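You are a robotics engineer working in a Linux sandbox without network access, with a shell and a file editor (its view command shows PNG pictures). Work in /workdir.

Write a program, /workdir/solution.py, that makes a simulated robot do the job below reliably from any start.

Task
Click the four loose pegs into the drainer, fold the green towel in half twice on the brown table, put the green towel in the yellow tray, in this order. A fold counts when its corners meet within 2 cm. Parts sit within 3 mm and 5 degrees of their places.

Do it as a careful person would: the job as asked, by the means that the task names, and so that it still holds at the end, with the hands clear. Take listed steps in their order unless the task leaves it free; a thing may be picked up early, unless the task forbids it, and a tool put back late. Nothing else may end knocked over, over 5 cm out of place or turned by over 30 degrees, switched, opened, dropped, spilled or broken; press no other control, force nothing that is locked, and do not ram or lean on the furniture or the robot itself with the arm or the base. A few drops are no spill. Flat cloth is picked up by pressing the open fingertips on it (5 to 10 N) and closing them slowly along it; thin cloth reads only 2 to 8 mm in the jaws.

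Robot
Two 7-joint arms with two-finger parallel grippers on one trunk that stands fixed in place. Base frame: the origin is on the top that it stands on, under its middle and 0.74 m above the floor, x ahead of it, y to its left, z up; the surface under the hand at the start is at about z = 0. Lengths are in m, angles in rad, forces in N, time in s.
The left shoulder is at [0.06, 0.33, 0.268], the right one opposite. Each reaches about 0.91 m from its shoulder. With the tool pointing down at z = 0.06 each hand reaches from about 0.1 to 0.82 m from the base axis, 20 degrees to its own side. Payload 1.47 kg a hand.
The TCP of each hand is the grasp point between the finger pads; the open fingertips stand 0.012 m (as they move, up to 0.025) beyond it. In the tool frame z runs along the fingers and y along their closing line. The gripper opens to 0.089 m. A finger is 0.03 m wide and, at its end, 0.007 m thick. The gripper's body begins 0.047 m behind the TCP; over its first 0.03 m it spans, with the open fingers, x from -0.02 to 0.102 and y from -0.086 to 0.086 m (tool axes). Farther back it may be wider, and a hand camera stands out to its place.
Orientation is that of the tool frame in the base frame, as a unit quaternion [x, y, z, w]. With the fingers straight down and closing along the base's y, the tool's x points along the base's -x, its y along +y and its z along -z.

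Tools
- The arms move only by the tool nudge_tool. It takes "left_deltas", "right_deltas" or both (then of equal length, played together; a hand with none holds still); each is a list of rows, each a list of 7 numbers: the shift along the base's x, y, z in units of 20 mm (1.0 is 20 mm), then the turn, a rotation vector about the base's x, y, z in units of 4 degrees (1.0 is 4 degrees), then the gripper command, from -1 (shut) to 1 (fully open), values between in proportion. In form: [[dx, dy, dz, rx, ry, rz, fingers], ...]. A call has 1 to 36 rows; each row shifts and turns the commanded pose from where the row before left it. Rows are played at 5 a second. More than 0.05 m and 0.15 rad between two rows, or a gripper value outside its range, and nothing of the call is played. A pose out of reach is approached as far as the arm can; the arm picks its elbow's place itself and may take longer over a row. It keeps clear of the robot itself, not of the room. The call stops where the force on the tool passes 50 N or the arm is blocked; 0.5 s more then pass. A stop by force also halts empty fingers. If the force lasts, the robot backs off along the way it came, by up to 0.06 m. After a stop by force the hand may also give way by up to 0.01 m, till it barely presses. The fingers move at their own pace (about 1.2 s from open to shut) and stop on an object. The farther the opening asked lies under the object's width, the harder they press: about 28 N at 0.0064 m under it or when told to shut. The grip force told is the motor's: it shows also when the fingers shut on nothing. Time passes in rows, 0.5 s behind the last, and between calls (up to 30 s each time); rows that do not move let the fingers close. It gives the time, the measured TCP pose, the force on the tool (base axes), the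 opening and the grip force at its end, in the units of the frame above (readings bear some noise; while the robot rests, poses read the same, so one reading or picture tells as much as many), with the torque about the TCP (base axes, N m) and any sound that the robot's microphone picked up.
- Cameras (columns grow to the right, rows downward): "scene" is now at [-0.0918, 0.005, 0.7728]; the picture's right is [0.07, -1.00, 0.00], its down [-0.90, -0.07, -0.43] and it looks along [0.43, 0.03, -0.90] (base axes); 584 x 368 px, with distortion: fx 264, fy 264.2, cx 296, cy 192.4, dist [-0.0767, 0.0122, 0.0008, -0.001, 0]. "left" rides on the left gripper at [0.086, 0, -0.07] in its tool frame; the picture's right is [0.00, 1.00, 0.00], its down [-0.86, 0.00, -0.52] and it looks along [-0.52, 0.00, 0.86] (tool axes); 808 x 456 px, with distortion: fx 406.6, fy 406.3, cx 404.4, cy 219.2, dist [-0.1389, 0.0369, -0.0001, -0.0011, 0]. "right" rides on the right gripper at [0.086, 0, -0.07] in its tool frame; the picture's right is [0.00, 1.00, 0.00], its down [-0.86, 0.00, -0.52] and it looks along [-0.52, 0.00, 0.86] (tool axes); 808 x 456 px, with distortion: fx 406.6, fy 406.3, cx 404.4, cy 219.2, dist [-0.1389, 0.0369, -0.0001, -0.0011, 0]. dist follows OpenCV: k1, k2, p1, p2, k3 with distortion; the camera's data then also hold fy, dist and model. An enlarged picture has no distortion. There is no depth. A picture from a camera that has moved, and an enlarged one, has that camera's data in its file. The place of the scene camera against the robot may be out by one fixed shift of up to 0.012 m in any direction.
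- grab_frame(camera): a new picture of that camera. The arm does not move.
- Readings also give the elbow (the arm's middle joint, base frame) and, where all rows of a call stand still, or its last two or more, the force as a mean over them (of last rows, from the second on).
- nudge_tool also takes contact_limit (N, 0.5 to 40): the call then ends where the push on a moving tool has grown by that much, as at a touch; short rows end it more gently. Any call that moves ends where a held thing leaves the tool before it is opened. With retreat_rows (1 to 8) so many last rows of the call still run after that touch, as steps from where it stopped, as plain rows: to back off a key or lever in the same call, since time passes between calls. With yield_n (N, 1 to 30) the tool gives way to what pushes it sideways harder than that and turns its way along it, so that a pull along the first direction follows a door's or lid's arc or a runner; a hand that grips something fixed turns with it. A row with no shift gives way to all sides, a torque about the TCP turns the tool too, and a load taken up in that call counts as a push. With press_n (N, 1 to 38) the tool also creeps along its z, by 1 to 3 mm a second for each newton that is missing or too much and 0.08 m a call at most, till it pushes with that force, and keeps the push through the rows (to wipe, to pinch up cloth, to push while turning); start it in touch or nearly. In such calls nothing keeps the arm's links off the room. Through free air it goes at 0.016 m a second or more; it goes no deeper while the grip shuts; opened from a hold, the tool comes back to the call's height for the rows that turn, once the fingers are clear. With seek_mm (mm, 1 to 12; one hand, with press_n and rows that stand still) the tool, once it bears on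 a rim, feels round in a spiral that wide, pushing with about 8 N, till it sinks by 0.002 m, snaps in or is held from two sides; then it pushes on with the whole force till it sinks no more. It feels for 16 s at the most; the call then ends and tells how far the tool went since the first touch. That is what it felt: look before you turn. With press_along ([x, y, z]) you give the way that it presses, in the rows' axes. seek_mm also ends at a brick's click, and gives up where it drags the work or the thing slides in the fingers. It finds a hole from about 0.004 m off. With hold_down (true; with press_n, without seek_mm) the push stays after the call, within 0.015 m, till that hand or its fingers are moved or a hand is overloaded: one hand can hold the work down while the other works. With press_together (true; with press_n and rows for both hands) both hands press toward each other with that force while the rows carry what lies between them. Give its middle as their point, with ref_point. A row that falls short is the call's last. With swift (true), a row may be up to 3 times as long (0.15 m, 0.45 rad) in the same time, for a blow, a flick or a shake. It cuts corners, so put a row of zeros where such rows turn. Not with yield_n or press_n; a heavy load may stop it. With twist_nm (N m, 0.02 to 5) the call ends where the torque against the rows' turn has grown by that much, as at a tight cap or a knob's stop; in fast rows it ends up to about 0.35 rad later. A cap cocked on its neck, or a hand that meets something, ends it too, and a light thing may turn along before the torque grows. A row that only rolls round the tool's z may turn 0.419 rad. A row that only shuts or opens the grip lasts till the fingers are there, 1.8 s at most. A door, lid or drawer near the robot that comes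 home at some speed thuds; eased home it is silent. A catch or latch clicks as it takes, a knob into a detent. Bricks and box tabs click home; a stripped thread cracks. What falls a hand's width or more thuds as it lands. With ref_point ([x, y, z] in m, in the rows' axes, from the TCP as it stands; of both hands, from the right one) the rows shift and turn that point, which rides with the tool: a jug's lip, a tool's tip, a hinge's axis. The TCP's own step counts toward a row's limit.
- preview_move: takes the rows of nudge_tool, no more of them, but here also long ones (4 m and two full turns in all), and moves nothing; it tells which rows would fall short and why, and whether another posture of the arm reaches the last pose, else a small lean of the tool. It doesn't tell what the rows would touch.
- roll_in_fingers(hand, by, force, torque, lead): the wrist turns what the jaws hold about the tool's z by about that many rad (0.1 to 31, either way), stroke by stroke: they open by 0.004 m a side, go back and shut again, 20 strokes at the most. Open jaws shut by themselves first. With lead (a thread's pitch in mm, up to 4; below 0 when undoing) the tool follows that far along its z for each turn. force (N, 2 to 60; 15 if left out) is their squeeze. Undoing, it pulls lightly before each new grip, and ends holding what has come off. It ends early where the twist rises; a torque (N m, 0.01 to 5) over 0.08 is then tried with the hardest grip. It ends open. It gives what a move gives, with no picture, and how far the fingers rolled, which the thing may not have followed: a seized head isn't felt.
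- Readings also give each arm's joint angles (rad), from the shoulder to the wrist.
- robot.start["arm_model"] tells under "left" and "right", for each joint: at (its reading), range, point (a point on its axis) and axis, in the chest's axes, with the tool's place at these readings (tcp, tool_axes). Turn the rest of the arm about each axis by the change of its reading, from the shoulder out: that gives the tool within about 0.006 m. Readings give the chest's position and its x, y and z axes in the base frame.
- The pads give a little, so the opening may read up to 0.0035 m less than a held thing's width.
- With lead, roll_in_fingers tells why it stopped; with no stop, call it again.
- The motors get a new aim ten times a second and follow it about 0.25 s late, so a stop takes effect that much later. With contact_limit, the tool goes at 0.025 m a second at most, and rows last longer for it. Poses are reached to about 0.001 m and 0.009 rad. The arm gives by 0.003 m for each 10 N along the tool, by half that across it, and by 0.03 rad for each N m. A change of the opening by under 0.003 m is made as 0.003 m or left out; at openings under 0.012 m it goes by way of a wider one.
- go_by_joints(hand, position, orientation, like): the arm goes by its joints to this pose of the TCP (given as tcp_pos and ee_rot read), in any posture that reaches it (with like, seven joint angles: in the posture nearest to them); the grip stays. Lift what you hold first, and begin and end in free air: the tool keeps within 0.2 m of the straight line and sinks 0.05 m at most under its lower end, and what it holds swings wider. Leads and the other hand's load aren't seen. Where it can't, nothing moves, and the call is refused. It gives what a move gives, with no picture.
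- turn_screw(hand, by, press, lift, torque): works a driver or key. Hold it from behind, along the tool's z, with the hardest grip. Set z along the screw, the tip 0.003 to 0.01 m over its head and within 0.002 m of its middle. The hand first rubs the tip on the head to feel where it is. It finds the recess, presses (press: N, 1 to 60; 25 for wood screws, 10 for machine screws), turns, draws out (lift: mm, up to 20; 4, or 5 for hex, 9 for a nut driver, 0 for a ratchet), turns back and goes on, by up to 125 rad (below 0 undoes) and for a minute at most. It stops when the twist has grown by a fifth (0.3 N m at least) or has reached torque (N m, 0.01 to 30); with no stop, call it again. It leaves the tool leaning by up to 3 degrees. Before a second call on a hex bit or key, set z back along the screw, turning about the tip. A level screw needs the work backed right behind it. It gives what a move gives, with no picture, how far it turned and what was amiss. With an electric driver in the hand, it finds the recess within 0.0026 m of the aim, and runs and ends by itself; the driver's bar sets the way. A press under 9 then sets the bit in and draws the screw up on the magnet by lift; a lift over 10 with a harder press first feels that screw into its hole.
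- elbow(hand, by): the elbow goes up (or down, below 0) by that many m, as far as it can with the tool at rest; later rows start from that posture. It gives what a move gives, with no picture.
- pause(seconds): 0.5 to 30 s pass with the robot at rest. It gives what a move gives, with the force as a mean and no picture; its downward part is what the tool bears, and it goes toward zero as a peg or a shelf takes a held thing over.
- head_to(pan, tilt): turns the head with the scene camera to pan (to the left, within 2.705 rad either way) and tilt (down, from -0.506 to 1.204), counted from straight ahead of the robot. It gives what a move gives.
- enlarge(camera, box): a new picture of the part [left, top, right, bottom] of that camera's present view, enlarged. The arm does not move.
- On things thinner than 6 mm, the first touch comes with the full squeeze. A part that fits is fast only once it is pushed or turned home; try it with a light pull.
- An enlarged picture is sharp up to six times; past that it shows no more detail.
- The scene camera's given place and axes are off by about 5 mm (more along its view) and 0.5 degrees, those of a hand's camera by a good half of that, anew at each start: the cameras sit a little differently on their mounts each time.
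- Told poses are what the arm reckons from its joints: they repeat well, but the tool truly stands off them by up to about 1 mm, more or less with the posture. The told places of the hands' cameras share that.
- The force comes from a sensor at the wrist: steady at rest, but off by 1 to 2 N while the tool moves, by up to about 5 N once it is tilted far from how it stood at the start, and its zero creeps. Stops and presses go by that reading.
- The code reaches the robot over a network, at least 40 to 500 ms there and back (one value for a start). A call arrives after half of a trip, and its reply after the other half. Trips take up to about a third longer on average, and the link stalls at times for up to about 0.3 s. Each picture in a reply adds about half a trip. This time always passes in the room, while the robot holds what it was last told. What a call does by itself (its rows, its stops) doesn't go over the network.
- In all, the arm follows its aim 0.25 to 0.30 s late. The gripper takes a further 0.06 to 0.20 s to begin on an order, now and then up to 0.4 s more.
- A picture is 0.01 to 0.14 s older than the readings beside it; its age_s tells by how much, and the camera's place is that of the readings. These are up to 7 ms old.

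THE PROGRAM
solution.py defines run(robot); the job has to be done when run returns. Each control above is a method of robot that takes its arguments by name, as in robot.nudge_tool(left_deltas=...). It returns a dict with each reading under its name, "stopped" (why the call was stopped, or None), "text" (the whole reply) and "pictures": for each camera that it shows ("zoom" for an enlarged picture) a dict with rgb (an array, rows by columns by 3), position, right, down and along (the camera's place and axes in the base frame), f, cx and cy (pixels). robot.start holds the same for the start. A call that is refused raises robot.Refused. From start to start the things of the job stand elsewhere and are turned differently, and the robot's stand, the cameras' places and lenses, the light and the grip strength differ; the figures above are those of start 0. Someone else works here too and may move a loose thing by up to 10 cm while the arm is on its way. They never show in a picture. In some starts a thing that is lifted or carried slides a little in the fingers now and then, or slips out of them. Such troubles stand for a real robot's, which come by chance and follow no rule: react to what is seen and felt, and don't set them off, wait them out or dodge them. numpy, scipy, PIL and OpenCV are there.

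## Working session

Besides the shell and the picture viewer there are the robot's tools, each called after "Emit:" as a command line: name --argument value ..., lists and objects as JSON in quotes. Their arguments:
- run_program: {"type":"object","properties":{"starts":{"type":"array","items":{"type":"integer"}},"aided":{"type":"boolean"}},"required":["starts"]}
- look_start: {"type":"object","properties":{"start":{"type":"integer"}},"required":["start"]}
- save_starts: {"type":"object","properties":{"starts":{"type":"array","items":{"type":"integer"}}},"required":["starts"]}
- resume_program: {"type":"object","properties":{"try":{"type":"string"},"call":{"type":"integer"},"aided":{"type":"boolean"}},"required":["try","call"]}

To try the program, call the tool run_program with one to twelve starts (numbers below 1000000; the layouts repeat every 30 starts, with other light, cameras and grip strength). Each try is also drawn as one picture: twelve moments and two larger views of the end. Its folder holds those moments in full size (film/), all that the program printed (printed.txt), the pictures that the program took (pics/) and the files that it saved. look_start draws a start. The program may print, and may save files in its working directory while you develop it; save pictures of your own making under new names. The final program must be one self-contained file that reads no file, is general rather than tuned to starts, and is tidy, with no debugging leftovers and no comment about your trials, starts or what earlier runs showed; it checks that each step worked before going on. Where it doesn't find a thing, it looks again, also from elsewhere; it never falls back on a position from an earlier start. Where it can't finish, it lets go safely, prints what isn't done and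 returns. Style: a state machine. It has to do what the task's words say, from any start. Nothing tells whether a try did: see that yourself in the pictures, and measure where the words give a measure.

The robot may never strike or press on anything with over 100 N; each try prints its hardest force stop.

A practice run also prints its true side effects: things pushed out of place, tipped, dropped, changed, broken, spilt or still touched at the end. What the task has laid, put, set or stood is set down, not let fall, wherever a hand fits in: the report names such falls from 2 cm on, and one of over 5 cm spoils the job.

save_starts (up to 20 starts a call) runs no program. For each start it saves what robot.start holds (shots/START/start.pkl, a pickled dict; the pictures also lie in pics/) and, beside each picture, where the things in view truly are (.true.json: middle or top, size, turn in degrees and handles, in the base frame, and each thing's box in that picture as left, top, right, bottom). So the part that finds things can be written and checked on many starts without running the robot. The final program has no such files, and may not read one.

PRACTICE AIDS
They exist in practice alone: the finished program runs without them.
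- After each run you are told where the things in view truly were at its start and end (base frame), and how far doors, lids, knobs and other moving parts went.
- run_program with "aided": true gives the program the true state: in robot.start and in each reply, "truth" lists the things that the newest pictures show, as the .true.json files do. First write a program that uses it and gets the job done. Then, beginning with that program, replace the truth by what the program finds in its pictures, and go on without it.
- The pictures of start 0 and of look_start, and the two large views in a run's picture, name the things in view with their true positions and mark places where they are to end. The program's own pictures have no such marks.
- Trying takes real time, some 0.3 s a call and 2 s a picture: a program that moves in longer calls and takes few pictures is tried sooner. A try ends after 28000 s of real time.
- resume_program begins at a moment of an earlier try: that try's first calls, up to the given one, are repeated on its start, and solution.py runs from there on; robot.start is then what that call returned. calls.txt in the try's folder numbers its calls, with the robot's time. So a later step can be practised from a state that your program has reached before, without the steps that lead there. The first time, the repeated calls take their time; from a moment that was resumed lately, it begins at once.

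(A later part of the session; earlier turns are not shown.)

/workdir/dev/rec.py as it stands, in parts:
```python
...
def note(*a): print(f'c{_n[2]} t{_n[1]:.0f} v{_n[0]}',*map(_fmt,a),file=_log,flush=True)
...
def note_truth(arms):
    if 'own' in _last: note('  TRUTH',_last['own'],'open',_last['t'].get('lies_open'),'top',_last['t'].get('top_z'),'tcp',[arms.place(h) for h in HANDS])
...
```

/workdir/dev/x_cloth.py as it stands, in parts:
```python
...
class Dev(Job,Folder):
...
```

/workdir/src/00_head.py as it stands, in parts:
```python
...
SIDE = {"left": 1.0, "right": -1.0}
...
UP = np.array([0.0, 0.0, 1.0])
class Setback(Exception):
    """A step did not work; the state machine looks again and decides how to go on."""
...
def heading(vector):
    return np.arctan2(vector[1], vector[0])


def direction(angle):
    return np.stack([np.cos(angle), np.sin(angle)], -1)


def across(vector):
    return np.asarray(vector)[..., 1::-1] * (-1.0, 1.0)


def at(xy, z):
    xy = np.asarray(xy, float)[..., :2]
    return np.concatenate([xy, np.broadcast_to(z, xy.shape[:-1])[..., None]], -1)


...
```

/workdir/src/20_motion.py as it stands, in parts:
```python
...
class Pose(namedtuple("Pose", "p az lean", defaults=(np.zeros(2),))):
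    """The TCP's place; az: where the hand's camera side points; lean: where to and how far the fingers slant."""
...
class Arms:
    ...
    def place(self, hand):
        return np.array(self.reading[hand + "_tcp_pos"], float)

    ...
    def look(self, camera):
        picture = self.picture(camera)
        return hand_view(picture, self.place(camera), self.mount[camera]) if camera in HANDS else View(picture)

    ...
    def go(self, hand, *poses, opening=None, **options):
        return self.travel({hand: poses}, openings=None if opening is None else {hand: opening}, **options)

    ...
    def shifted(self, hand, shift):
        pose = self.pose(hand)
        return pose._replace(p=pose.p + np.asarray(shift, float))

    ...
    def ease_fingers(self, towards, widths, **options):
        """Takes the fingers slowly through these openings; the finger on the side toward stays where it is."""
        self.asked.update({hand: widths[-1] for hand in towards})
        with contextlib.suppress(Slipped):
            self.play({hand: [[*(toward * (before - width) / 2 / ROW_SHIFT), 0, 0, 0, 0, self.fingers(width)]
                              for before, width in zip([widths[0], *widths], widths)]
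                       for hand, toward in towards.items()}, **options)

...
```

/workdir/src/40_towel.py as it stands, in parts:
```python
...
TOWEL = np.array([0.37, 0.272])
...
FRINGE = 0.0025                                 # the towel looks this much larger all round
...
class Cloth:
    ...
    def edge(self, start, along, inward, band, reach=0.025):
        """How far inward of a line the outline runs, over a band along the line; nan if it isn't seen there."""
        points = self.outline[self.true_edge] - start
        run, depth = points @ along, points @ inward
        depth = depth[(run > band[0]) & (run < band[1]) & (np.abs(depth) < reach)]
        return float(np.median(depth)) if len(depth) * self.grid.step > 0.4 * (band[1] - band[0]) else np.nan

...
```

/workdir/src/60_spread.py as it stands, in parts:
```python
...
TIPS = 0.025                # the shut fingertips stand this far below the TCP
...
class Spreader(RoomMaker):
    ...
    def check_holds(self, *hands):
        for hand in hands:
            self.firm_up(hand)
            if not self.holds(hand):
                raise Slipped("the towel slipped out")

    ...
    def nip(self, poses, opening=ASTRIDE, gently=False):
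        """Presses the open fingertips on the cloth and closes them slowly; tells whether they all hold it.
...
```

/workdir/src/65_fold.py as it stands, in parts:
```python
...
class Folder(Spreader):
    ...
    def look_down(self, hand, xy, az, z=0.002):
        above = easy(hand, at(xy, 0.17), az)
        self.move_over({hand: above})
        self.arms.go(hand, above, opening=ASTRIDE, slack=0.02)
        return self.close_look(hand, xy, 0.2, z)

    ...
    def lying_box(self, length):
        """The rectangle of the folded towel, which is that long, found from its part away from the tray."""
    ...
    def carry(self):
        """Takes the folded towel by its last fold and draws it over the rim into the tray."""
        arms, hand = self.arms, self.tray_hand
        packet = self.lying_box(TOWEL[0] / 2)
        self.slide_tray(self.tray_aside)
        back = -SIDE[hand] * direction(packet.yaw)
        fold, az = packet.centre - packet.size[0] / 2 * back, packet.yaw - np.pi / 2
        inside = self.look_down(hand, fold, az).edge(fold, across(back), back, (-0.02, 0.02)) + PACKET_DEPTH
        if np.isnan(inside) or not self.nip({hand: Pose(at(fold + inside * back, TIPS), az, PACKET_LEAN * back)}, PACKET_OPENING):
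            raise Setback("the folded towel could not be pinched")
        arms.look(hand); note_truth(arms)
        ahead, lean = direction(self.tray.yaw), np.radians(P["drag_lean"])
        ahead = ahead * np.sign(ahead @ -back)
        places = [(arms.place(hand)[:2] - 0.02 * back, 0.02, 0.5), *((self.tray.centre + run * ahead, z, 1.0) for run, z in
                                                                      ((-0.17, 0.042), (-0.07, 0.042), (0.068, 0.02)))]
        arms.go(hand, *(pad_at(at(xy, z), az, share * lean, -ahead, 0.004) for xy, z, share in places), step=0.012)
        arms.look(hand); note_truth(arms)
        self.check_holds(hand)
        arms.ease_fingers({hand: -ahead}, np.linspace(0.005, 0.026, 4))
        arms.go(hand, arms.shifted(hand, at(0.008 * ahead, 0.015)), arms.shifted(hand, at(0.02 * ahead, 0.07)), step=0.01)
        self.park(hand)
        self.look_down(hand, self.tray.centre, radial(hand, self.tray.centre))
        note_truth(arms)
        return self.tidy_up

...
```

```bash
cd /workdir; cat src/55_pegs.py; sed -n 1,60p src/30_things.py; cat dev/res.py dev/tr.py dev/vw.py dev/build.py dev/sq.py
```

```text
# ---------------------------------------------------------------- the job: the pegs
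PEG_GRIP = 0.092            # TCP above the collar's underside: the top is held, the hand clears other pegs
CARRY_Z, PEG_OPENING = 0.26, 0.03
PEG_LEANS, PEG_TURNS = np.radians([-15, -7, 0]), np.radians([0, 25, -25, 50, -50, 75, -75, 100, -100])


class PegWorker(Worker):
    """The states that take the pegs from the block and click them into the drainer."""

    def __init__(self, robot):
        super().__init__(robot)
        self.free_sockets = None
        self.hand, self.lean, self.turn = None, PEG_LEANS[0], 0.0

    def over(self, xy, z, outward=0.0):
        """The peg hand above a place; with no turn its camera is on the far side from the arm's base."""
        az = radial(self.hand, xy) + self.turn
        return Pose(at(xy + outward * direction(az), z), az, self.lean * direction(az))

    def choose_attitude(self, way, leans=None, turns=PEG_TURNS):
        """Sets the first lean and turn with which the hand can go the way."""
        for self.turn, self.lean in itertools.product(turns, [self.lean] if leans is None else leans):
            poses = way()
            if self.arms.reachable({self.hand: swing(self.hand, self.arms.pose(self.hand), poses[0]) + poses[1:]}):
                return poses
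        raise Setback("the hand cannot get there")

    def view_from_above(self, xy, z, outward, leans=None, **options):
        self.arms.swing_to(self.hand, *self.choose_attitude(lambda: [self.over(xy, z, outward)], leans), **options)

    def survey(self):
        views = self.survey_things()
        block, pegs, quality = max((find_block(view, self.table, self.drainer) for view in views),
                                   key=lambda found: found[2])
        if quality < 0.25 or not pegs:
            raise Setback("no peg was found")
        self.block = block
        self.hand = min(HANDS, key=lambda hand: max(distance(BASE[hand], box.centre) for box in (block, self.drainer)))
        return self.fetch_peg if self.free_sockets is not None else self.count_sockets

    def count_sockets(self):
        views = []
        for outward in (0.10, 0.05):
            self.view_from_above(self.drainer.centre, CARRY_Z, outward, PEG_LEANS, opening=MAX_OPENING)
            views.append(self.calibrated_look(self.hand))
        self.follow_drainer(views)
        freeness = [socket_freeness(views, middle) for middle in self.drainer.place(SOCKETS)]
        note("freeness", np.round(freeness, 2))
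        self.free_sockets = [k for k, value in enumerate(freeness) if value > 0.5]
        return self.fetch_peg

    def follow_drainer(self, views):
        """Finds the drainer afresh in close pictures; it may have been moved."""
        drainer, score = fit_drainer(views, self.drainer)
        note("drainer", score, drainer.centre - self.drainer.centre)
        if score < 0.2:
            drainer = find_drainer(views, self.table) or find_drainer([self.arms.look("scene")], self.table)
        if drainer is None:
            raise Setback("the drainer was not found")
        self.note_drainer(drainer)

    def fetch_peg(self):
        arms, hand = self.arms, self.hand
        if not self.free_sockets:
            return self.pegs_done
        self.view_from_above(self.block.centre, 0.21, 0.04, PEG_LEANS, opening=MAX_OPENING)
        block, pegs, quality = find_block(arms.look(hand), self.table, self.drainer)
        note("block", quality, len(pegs))
        if quality < 0.25 or not pegs:
            raise Setback("the block is no longer where it was")
        self.block, peg = block, pegs[0]
        nearest = min(distance(socket, BASE[hand]) for socket in self.drainer.place(SOCKETS[self.free_sockets]))
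        arms.asked[hand] = PEG_OPENING
        self.choose_attitude(lambda: [self.over(peg, z) for z in (0.165, BLOCK_TOP + PEG_GRIP - 0.012, CARRY_Z)],
                             PEG_LEANS[:1] if nearest < 0.19 else PEG_LEANS)
        arms.go(hand, self.over(peg, 0.165), step=0.02)
        peg, score = fit_peg([arms.look(hand)], peg, BLOCK_TOP)
        note("peg", peg, score, np.degrees(self.lean))
        if score < 0.25:
            return self.again(self.fetch_peg, "the peg is no longer where it was")
        if arms.go(hand, self.over(peg, 0.15), self.over(peg, BLOCK_TOP + PEG_GRIP), contact_limit=6):
            raise Setback("the fingers met something above the peg")
        arms.grip({hand: 0.0})
        if not self.holds_peg():
            raise Setback("the fingers missed the peg")
        arms.go(hand, self.over(peg, 0.14), step=0.012)
        arms.go(hand, self.over(peg, CARRY_Z), step=0.03)
        return self.seat_peg

    def holds_peg(self):
        return 0.008 < self.arms.opening(self.hand) < 0.016

    def seat_peg(self):
        arms, hand = self.arms, self.hand
        self.view_from_above(self.drainer.centre, CARRY_Z, 0.07, step=0.035)
        self.follow_drainer([arms.look(hand)])
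        socket = self.drainer.place(SOCKETS[self.free_sockets[0]])
        others = np.delete(self.drainer.place(SOCKETS), self.free_sockets, 0) - socket
        sights = direction(radial(hand, socket) + PEG_TURNS)
        hidden = np.any((sights @ others.T > 0) & (sights @ others.T < 0.085) & (np.abs(across(sights) @ others.T) < 0.02), 1)
        way = self.choose_attitude(lambda: [self.over(socket, z) for z in (CARRY_Z, 0.165, 0.112)],
                                   turns=PEG_TURNS[~hidden])
        arms.go(hand, *way[:2], step=0.03)
        if not self.holds_peg():
            raise Setback("the peg slipped out")
        view = arms.look(hand)
        socket, score = fit_socket(view, socket)
        tcp = arms.place(hand)
        (hang,), _ = climb(lambda hangs: peg_match(view, tcp - hangs * UP), (PEG_GRIP + 0.01,), (0.001,), 3, 15)
        seated = SOCKET_RIM + hang
        note("socket", socket, score, "held", hang, np.degrees(self.turn))
        if score < 0.25:
            arms.go(hand, self.over(tcp[:2], CARRY_Z))
            return self.again(self.seat_peg, "the socket is no longer where it was")
        arms.go(hand, self.over(socket, 0.16), self.over(socket, seated), contact_limit=4)
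        arms.heard = ""
        arms.press(hand, 8, 5)
        note("first", arms.place(hand) - at(socket, seated), arms.heard)
        if arms.place(hand)[2] > seated + 0.01:
            arms.press(hand, 10, 4, seek_mm=6)
            socket = arms.place(hand)[:2]
            note("seek", arms.place(hand) - at(socket, seated), arms.heard, arms.reading["text"][:200])
        shifted = np.zeros(2)
        for force in (17, 24, 30):
            if "snap" in arms.heard:
                break
            drift = socket - arms.place(hand)[:2]
            arms.press(hand, force, 7, drift)
            shifted += drift
            note("press", force, arms.place(hand) - at(socket, seated), arms.heard)
        clicked = "snap" in arms.heard
        arms.press(hand, 1.5, 5, -shifted)
        note("relief", arms.place(hand) - at(socket, seated), arms.force(hand))
        if not clicked:
            raise Setback("the peg did not click")
        self.free_sockets.pop(0)
        arms.grip({hand: PEG_OPENING})
        arms.go(hand, arms.shifted(hand, 0.09 * UP), step=0.03)
        return self.fetch_peg
# ---------------------------------------------------------------- finding the rigid things
TABLE_SIZE = np.array([0.69, 1.29])
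TRAY_SIZE, TRAY_RIM, TRAY_FLOOR = np.array([0.26, 0.20]), 0.022, 0.004
PLATE_SIZE, PLATE_TOP, RACK_SIZE = np.array([0.17, 0.115]), 0.012, np.array([0.135, 0.08])
SOCKETS = np.array([(x, y) for x in (-0.056, 0.0, 0.056) for y in (-0.0288, 0.0288)])
SOCKET_RIM, SOCKET_RADIUS = 0.0315, 0.0095
BLOCK_SIZE, BLOCK_TOP = np.array([0.09, 0.09]), 0.02
SLOTS = np.array(list(itertools.product((-0.025, 0.025), repeat=2)))
PEG_LENGTH, PEG_STUB, COLLAR_RADIUS = 0.095, 0.014, 0.009
ROOM = ((-0.15, -0.95), (0.72, 0.95))


class Box(namedtuple("Box", "centre yaw size")):
    """A rectangle on the table."""

    def place(self, local):
        return self.centre + np.asarray(local) @ np.array([direction(self.yaw), across(direction(self.yaw))])

    def local(self, xy):
        return (np.asarray(xy)[..., :2] - self.centre) @ np.array([direction(self.yaw), across(direction(self.yaw))]).T

    def outside(self, xy):
        """How far points lie outside it; below zero inside."""
        over = np.abs(self.local(xy)) - self.size / 2
        return np.linalg.norm(np.maximum(over, 0), axis=-1) + np.minimum(over.max(-1), 0)


def placed(poses, points, tangents):
    """An outline given in a thing's own axes, at each of many poses (x, y, yaw)."""
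    turns = Rotation.from_rotvec(poses[:, 2:] * UP).as_matrix().transpose(0, 2, 1)
    return points @ turns + at(poses[:, None, :2], 0.0), tangents @ turns


def box_outline(size, z, count):
    shares = np.linspace(-0.42, 0.42, count)
    ways = [(side * np.eye(2)[k], np.eye(2)[1 - k]) for k in (0, 1) for side in (-0.5, 0.5)]
    return (np.array([at((out + share * way) * size, z) for out, way in ways for share in shares]),
            np.array([at(way, 0.0) for _, way in ways for _ in shares]))


def ring_outline(radius, z, count=12):
    spokes = direction(np.arange(count) * 2 * np.pi / count)
    return at(radius * spokes, z), at(across(spokes), 0.0)


def joined(outlines):
    return tuple(np.concatenate(part, -2) for part in zip(*outlines))


def outline_score(views, outline):
    return lambda poses: np.mean([view.edge_match(*placed(poses, *outline)).mean(-1) for view in views], 0)


def blueness(view):
    red, green, blue = view.colours
    return np.clip(((blue - (red + green) / 2) / (blue + red + 25) - 0.15) / 0.2, 0, 1)


def yellowness(view):
    red, green, blue = view.colours
# res.py RUN_startS:STATE[:k] ... : appends the job's states to solution.py (picked by the robot's time); prints the calls to resume from
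import sys,pickle,base64,re
R={}
for a in sys.argv[1:]:
    run,state,*k=a.split(':'); S=[]
    with open(f'/workdir/runs/{run}/states.pkl','rb') as f:
        while True:
            try: S.append(pickle.load(f))
            except EOFError: break
    s=[s for s in S if s['state']==state][int(k[0]) if k else -1]
    t=[int(m[1]) for l in open(f'/workdir/runs/{run}/log.txt') for m in [re.match(rf'c{s["call"]} t(\d+) ',l)] if m][-1]
    R[t]=base64.b64encode(pickle.dumps(s)); print(run,'call',s['call'],'t',t)
open('/workdir/solution.py','a').write(f'\nRESUME={R!r}\n')
# tr.py RUN : compact log; true corners as offsets (mm) when they are gathered
import re,glob,sys,numpy as np,itertools
def spread(C): return max(np.linalg.norm(a-b) for a,b in itertools.combinations(C,2))
a=lambda v:'('+' '.join(f'{x:.0f}' for x in v)+')'
for f in sorted(glob.glob(f'/workdir/runs/{sys.argv[1]}*/log.txt')):
    print(f.split('/')[-2]); on=len(sys.argv)<3
    for l in open(f):
        p=l.split()
        if len(p)>4 and p[3]=='state' and len(sys.argv)>2: on=p[4] in sys.argv[2:]
        if not on: continue
        if len(p)>4 and p[3]=='TRUTH':
            C=np.array(eval(p[4]))*1000
            if spread(C)<90: print(' ',p[2],'  T4',*(a(c-[*C[:,:2].mean(0),0]) for c in C),f'3D {spread(C):.0f} xy {spread(C[:,:2]):.0f} top {float(p[8])*1000:.0f} at',a(C.mean(0)[:2]))
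            elif np.linalg.norm(C[0]-C[1])<90: print(' ',p[2],'  T2 0-1',a(C[0]-C[1]),'3-2',a(C[3]-C[2]),'z',a(C[:,2]),'at',a(C[0,:2]),a(C[3,:2]))
            else: print(' ',p[2],'  T',*(a(c) for c in C))
        else: print(' ',(l.strip() if len(p)>3 and p[3]=='state' else ' '.join(p[2:]))[:170])
# vw.py cols width run:n,n,n run:n ...  -> view/a.png  (true corners marked when known)
from sv import *; from mont import *
ns=load_src(); ims=[];lab=[]; w=int(sys.argv[2])
for a in sys.argv[3:]:
    run,ns_=a.split(':'); R=recs(run); idx=[]
    for n in ns_.split(','): idx+=list(range(int(n.split('-')[0]),int(n.split('-')[-1])+1))
    for n in idx:
        if n in R:
            im=R[n]['pic']['rgb'][:,:,::-1].copy(); k=w/im.shape[1]; im=cv2.resize(im,(w,int(k*im.shape[0])),interpolation=cv2.INTER_AREA)
            for t in R[n].get('truth') or []:
                if 'own_corners' in t:
                    for i,p in enumerate(view_of(ns,R[n]).project(np.array(t['own_corners']))*k):
                        if abs(p).max()<3000: p=tuple(int(v) for v in p); cv2.circle(im,p,3,(0,0,255),-1); cv2.putText(im,str(i),(p[0]+4,p[1]),0,.45,(255,255,255),1)
            ims.append(im); lab.append(f"{run.split('start')[-1]}:{n} {R[n]['cam']}")
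cv2.imwrite('/workdir/view/a.png',mont(ims,int(sys.argv[1]),lab))
import glob,sys,os
# build.py [extra files...] : concatenates src/*.py (+ extras) into solution.py ; --only N keeps files with prefix < N
args=sys.argv[1:]; lim=100; out='/workdir/solution.py'
if args and args[0]=='--only': lim=int(args[1]); args=args[2:]
if args and args[0]=='--out': out=args[1]; args=args[2:]
fs=[f for f in sorted(glob.glob('/workdir/src/*.py')) if int(os.path.basename(f)[:2])<lim]+args
open(out,'w').write('\n\n'.join(open(f).read().rstrip('\n')+'\n' for f in fs))
# sq.py RUN: one line of states per try
import re,glob,sys
for f in sorted(glob.glob(f'/workdir/runs/{sys.argv[1]}*/log.txt')):
    out=[]; on=False
    for l in open(f):
        p=l.split()
        if len(p)<5: continue
        if p[3]=='state':
            on|=p[4] in('make_room','size_up','take_corner')
            if on: out.append(dict(make_room='room',size_up='SZ',take_corner='C',take_tail='T',open_up='O',take_ear='E').get(p[4],p[4])+(f'[{p[2]}]' if len(sys.argv)>2 else ''))
        elif p[3]=='SETBACK': out.append('!'+'_'.join(p[4:9])+'!')
        elif on and p[3]=='nipped': out.append('w'+'/'.join(f'{float(x)*1000:.1f}' for x in re.search(r' w \((.*?)\)',l)[1].split()))
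        elif on and p[3]=='corner': out.append('h' if 'True)' in l else 'n' if 'False)' in l else 'none')
        elif on and p[3]=='stretch': out.append(f's{float(p[4])*1000:.0f}')
        elif 'Traceback' in l: out.append('CRASH')
    print(f.split('/')[-2][9:],' '.join(out))
```

```bash
cd /workdir; python dev/tr.py 051_start202 fold_twice carry tidy_up; python dev/tr.py 051_start206 fold_twice carry tidy_up; python dev/tr.py 051_start193 carry; python dev/tr.py 051_start195 carry
```

```text
051_start202
  c161 t284 v34 state fold_twice 609
  v35   T2 0-1 (-7 -1 -1) 3-2 (-5 -2 0) z (27 28 1 1) at (403 -335) (407 25)
  v35 box ([0.3349,-0.1185] 1.56 [0.2883,0.1328])
  v36 strip end right [0.3596,0.0273]
  v37 strip end right [0.3565,-0.3358]
  v37 overhang 0.0125
  v38 end held 0.0029
  v39   T2 0-1 (-8 -2 1) 3-2 (-5 -2 0) z (34 33 1 1) at (403 -328) (407 25)
  v40   T4 (-5 -5 31) (4 -6 26) (2 7 1) (-2 5 1) 3D 33 xy 14 top 44 at (410 20)
  v41   T4 (-4 -2 7) (2 -2 5) (3 2 2) (-2 0 1) 3D 9 xy 8 top 20 at (410 24)
  c183 t321 v41 state carry 675
  v42   T4 (-4 -2 7) (2 -2 5) (3 2 2) (-2 0 1) 3D 9 xy 8 top 20 at (410 24)
  v42 box ([0.3337,-0.07] 1.56 [0.1939,0.1474])
  v43 tray now [0.,0.004] -0.01491
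  v44 nipped (right) (0.0259 0.0091 0.0072) w (0.0072) ([0.3331,-0.1246,0.0276])
  v45   T4 (-2 -2 7) (2 -2 5) (2 2 2) (-2 2 1) 3D 9 xy 7 top 20 at (420 24)
  v46   T4 (2 -18 11) (-0 -10 11) (1 15 6) (-2 14 5) 3D 33 xy 33 top 33 at (426 -345)
  v47   T4 (2 -19 11) (-0 -10 11) (0 15 6) (-2 13 5) 3D 34 xy 34 top 20 at (426 -347)
  c208 t367 v47 state tidy_up 785
  v48 tray now [0.078,-0.058] 1.107
  v48 rim [0.4669,-0.3885,0.036] 1.556 0.0029 [-0.4,-0.2,0.1]
  v49 tray now [-0.002,0.003] -0.01
  v50   T4 (-16 -9 11) (-10 -4 10) (14 6 6) (12 8 5) 3D 33 xy 33 top 20 at (408 -398)
  v51   T4 (-16 -9 11) (-10 -4 10) (14 6 6) (12 8 5) 3D 33 xy 33 top 20 at (408 -398)
051_start206
  c166 t293 v34 state fold_twice 620
  v35   T2 0-1 (-6 0 -3) 3-2 (-7 -6 -1) z (23 26 2 1) at (400 -335) (403 26)
  v35 box ([0.3426,-0.1151] 1.56 [0.2913,0.1333])
  v36 strip end right [0.3573,0.0283]
  v37 strip end right [0.3526,-0.3329]
  v37 overhang 0.0115
  v38 end held 0.0028
  v39   T2 0-1 (-6 -4 -1) 3-2 (-7 -6 -1) z (34 35 2 1) at (400 -329) (403 26)
  v40   T4 (-3 -8 35) (3 -6 30) (3 10 2) (-4 4 1) 3D 38 xy 19 top 37 at (407 22)
  v41   T4 (-2 -1 7) (4 -2 6) (2 5 2) (-4 -1 1) 3D 9 xy 8 top 24 at (406 27)
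  c188 t329 v41 state carry 682
  v42   T4 (-2 -1 7) (4 -2 6) (2 5 2) (-4 -1 1) 3D 9 xy 8 top 24 at (406 27)
  v42 box ([0.344,-0.0657] 1.555 [0.1922,0.1425])
  v43 tray now [-0.001,-0.] 0.004907
  v44 nipped (right) (0.0264 0.0092 0.008) w (0.008) ([0.3439,-0.1216,0.0282])
  v45   T4 (-2 -2 7) (2 -2 5) (2 5 2) (-4 -0 1) 3D 9 xy 8 top 26 at (418 29)
  v46   T4 (9 -23 9) (2 -11 11) (-3 18 6) (-9 15 5) 3D 43 xy 43 top 36 at (442 -355)
  v47   T4 (8 -22 9) (2 -12 12) (-2 18 6) (-8 16 5) 3D 43 xy 42 top 25 at (442 -358)
  c213 t372 v47 state tidy_up 779
  v48 tray now [0.087,-0.064] -1.157
  v48 rim [0.3676,-0.578,0.036] 0.004907 0.0028 [0.2,-0.3,0.9]
  v49 tray now [-0.001,0.002] 0
  v50   T4 (24 -1 9) (11 -2 12) (-18 5 6) (-18 -2 5) 3D 43 xy 42 top 25 at (225 -280)
  v51   T4 (24 -1 9) (11 -2 12) (-18 5 6) (-18 -2 5) 3D 43 xy 42 top 25 at (225 -280)
051_start193
  c150 t266 v34 state carry 562
  v35   T4 (6 6 4) (-2 -2 8) (-8 -0 1) (2 -3 1) 3D 16 xy 15 top 22 at (410 29)
  v35 box ([0.3487,-0.067] 1.571 [0.198,0.1515])
  v36 tray now [0.002,0.003] -0.004907
  v37 nipped (right) (0.0259 0.0119 0.0119) w (0.0109) ([0.3488,-0.1183,0.0275])
  v38   T4 (6 6 5) (-1 -4 10) (-8 0 1) (2 -2 1) 3D 16 xy 15 top 26 at (406 38)
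  v39   T4 (4 6 11) (-0 -12 15) (-4 3 5) (2 3 6) 3D 19 xy 18 top 41 at (422 -351)
  v40   T4 (3 6 11) (0 -11 15) (-5 2 5) (2 2 7) 3D 18 xy 17 top 29 at (423 -355)
051_start195
  c173 t291 v38 state carry 641
  v39   T4 (-3 1 12) (2 -3 11) (4 1 2) (-3 0 1) 3D 12 xy 7 top 27 at (407 -82)
  v39 box ([0.3396,-0.1755] 1.54 [0.1917,0.1477])
  v40 tray now [-0.002,0.002] -0.01491
  v41 nipped (right) (0.0262 0.0079 0.0076) w (0.0076) ([0.3389,-0.2323,0.0284])
  v42   T4 (-2 -2 13) (2 -2 11) (3 2 2) (-3 1 1) 3D 13 xy 6 top 33 at (407 -79)
  v43   T4 (0 -11 13) (-5 -0 17) (4 5 8) (1 7 5) 3D 20 xy 18 top 35 at (429 -461)
  v44   T4 (0 -11 13) (-5 -0 17) (4 5 8) (1 7 5) 3D 20 xy 18 top 21 at (429 -461)
```

```bash
cd /workdir/dev; python vw.py 3 620 051_start202:41,42,44,45,46,47 051_start193:37,38,40
```

```text
(no output)
```

View /workdir/view/a.png

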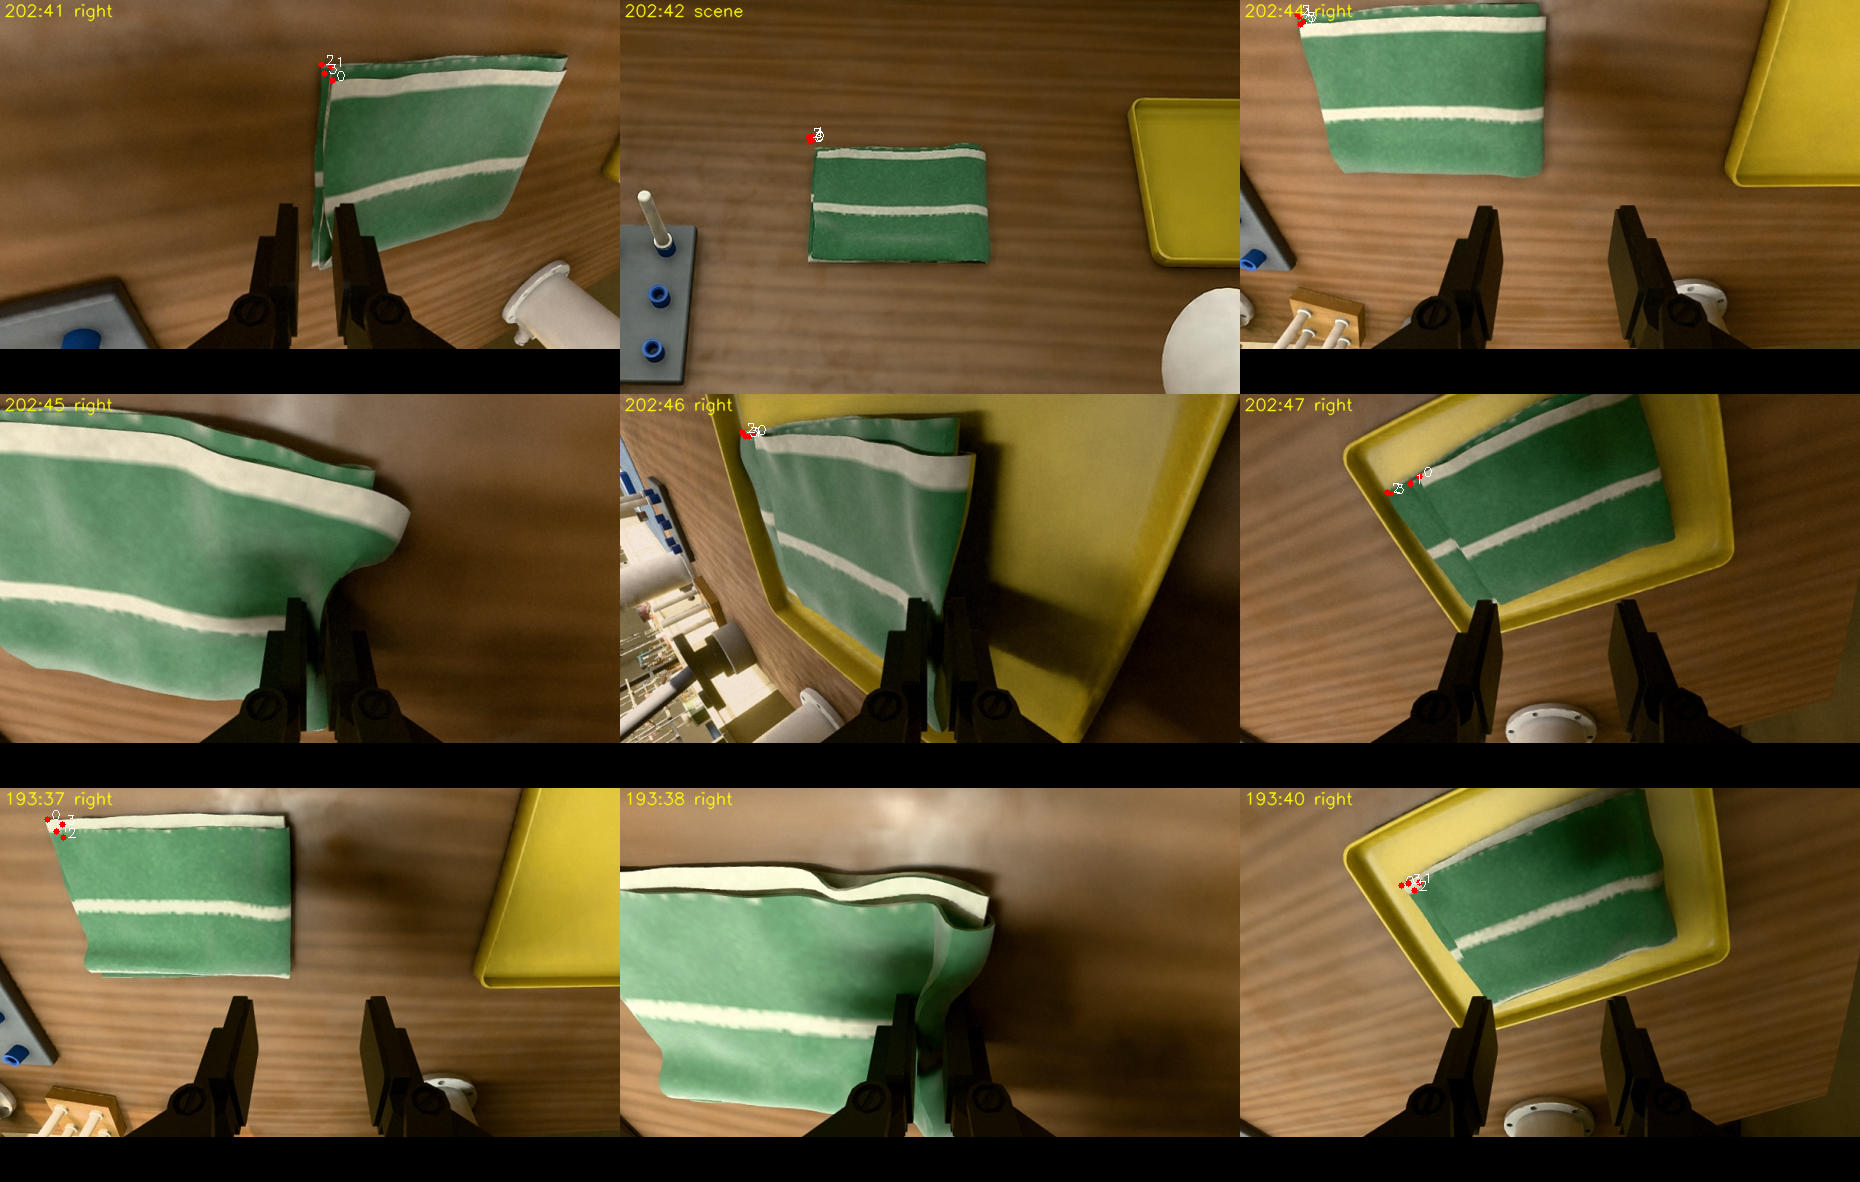

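```bash
cd /workdir; cat > dev/x_c.py <<'EOF'
STOP_AT=('carry','tidy_up'); 
def carry(self):
    arms, hand = self.arms, self.tray_hand
    packet = self.lying_box(TOWEL[0] / 2)
    back, along = -SIDE[hand] * direction(packet.yaw), across(direction(packet.yaw))
    fold, az = packet.centre - packet.size[0] / 2 * back, heading(back)
    cloth = self.look_down(hand, fold + 0.02 * back, az, 0.005)
    inside = cloth.edge(fold, along, back, (-0.02, 0.02))
    near = cloth.edge(fold + packet.size[1] / 2 * along, back, -along, (0.02, 0.07))
    far = cloth.edge(fold - packet.size[1] / 2 * along, back, along, (0.02, 0.07))
    note('edges', inside, near, far)
    xy = fold + (inside + C['inside']) * back + (packet.size[1] / 2 - near - FRINGE - C['along']) * along
    if not self.nip({hand: Pose(at(xy, TIPS), az)}, C['opening']):
        raise Setback("the folded towel could not be pinched")
    arms.look(hand); note_truth(arms)
    ahead = direction(self.tray.yaw)
    ahead = ahead * np.sign(ahead @ -back)
    aside = (xy - fold) @ along * along
    places = [(arms.place(hand)[:2] - 0.02 * back, 0.015), *((self.tray.centre + run * ahead + aside, z) for run, z in
                                                                  ((-0.17, 0.036), (-0.09, 0.036), (0.085, 0.012)))]
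    arms.go(hand, *(Pose(at(xy, z + TIPS), heading(-ahead)) for xy, z in places[:3]), step=0.012)
    arms.look(hand); note_truth(arms)
    arms.go(hand, *(Pose(at(xy, z + TIPS), heading(-ahead)) for xy, z in places[3:]), step=0.012)
    arms.look(hand); note_truth(arms)
    self.check_holds(hand)
    arms.ease_fingers({hand: 0 * ahead}, np.linspace(0.005, 0.05, 6))
    arms.go(hand, arms.shifted(hand, 0.07 * UP), step=0.01)
    self.look_down(hand, self.tray.centre + 0.06 * ahead, az)
    note_truth(arms)
Dev.carry = carry
C = dict(inside=0.013, along=0.0544, opening=0.044)
EOF
python dev/build.py dev/rec.py dev/x_cloth.py dev/x_c.py; python dev/res.py 051_start202:carry 051_start206:carry; ls runs | tail -3
```

```text
051_start202 call 183 t 321
051_start206 call 188 t 329
051_start202
051_start206
051_start209
```

Emit:
resume_program --try "051_start202" --call 183 --aided true

```text
start 202: the program ran to its end; ended at 344 s after 14 calls; force stops 0; side effects: tea towel is still touched; picture: runs/052_start202/film.png
truly, at the start (base frame, m): drainer peg middle [0.021, 0.176, 0.061], turned -109.0 degrees; drainer peg middle [0.068, 0.16, 0.061], turned -109.0 degrees; drainer peg middle [0.004, 0.129, 0.061], turned -109.0 degrees; drainer peg middle [0.051, 0.113, 0.061], turned -109.0 degrees; green towel middle [0.25, -0.082, 0.021], its own corners [[0.157, -0.08, 0.001], [0.245, -0.133, 0.001], [0.377, -0.078, 0.001], [0.288, -0.133, 0.003]], 20% lying open; yellow tray top [0.29, -0.394, 0.004], turned 115.0 degrees; glassware drainer middle [0.225, 0.205, 0.064], turned -90.0 degrees; yellow tray middle [0.29, -0.394, 0.011], turned -65.0 degrees
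truly, at the end (base frame, m): drainer peg middle [0.021, 0.176, 0.061], turned -109.0 degrees; drainer peg middle [0.068, 0.16, 0.061], turned -109.0 degrees; drainer peg middle [0.004, 0.129, 0.061], turned -109.0 degrees; drainer peg middle [0.051, 0.113, 0.061], turned -109.0 degrees; green towel middle [0.344, -0.064, 0.004], its own corners [[0.41, 0.012, 0.007], [0.41, 0.021, 0.007], [0.411, 0.025, 0.002], [0.405, 0.023, 0.001]], 26% lying open; brown table top [0.285, -0.08, 0.0], turned 90.0 degrees; yellow tray top [0.369, -0.452, 0.004], turned 180.0 degrees; glassware drainer middle [0.225, 0.205, 0.064], turned -90.0 degrees; yellow tray middle [0.369, -0.452, 0.011], turned 0.0 degrees; peg block middle [0.036, 0.145, 0.01], turned -109.0 degrees
```

```bash
cd /workdir; python dev/tr.py 052; cd dev; python vw.py 3 620 052_start202:1-8
```

```text
052_start202
  c185 t322 v1 state carry 654
  v2   T4 (-4 -2 7) (2 -2 5) (3 2 2) (-2 0 1) 3D 9 xy 8 top 20 at (410 24)
  v2 box ([0.3337,-0.07] 1.56 [0.1939,0.1474])
  v3 edges 0.009804 0.01249 -0.006997
  v3 nipped (right) (0.0296 0.0087 0.0061) w (0) ([0.3283,-0.1431,0.0299])
  v3 SETBACK the folded towel could not be pinched
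  v4   T4 (1 -8 7) (1 1 7) (2 5 2) (-4 3 1) 3D 14 xy 13 top 22 at (409 20)
```

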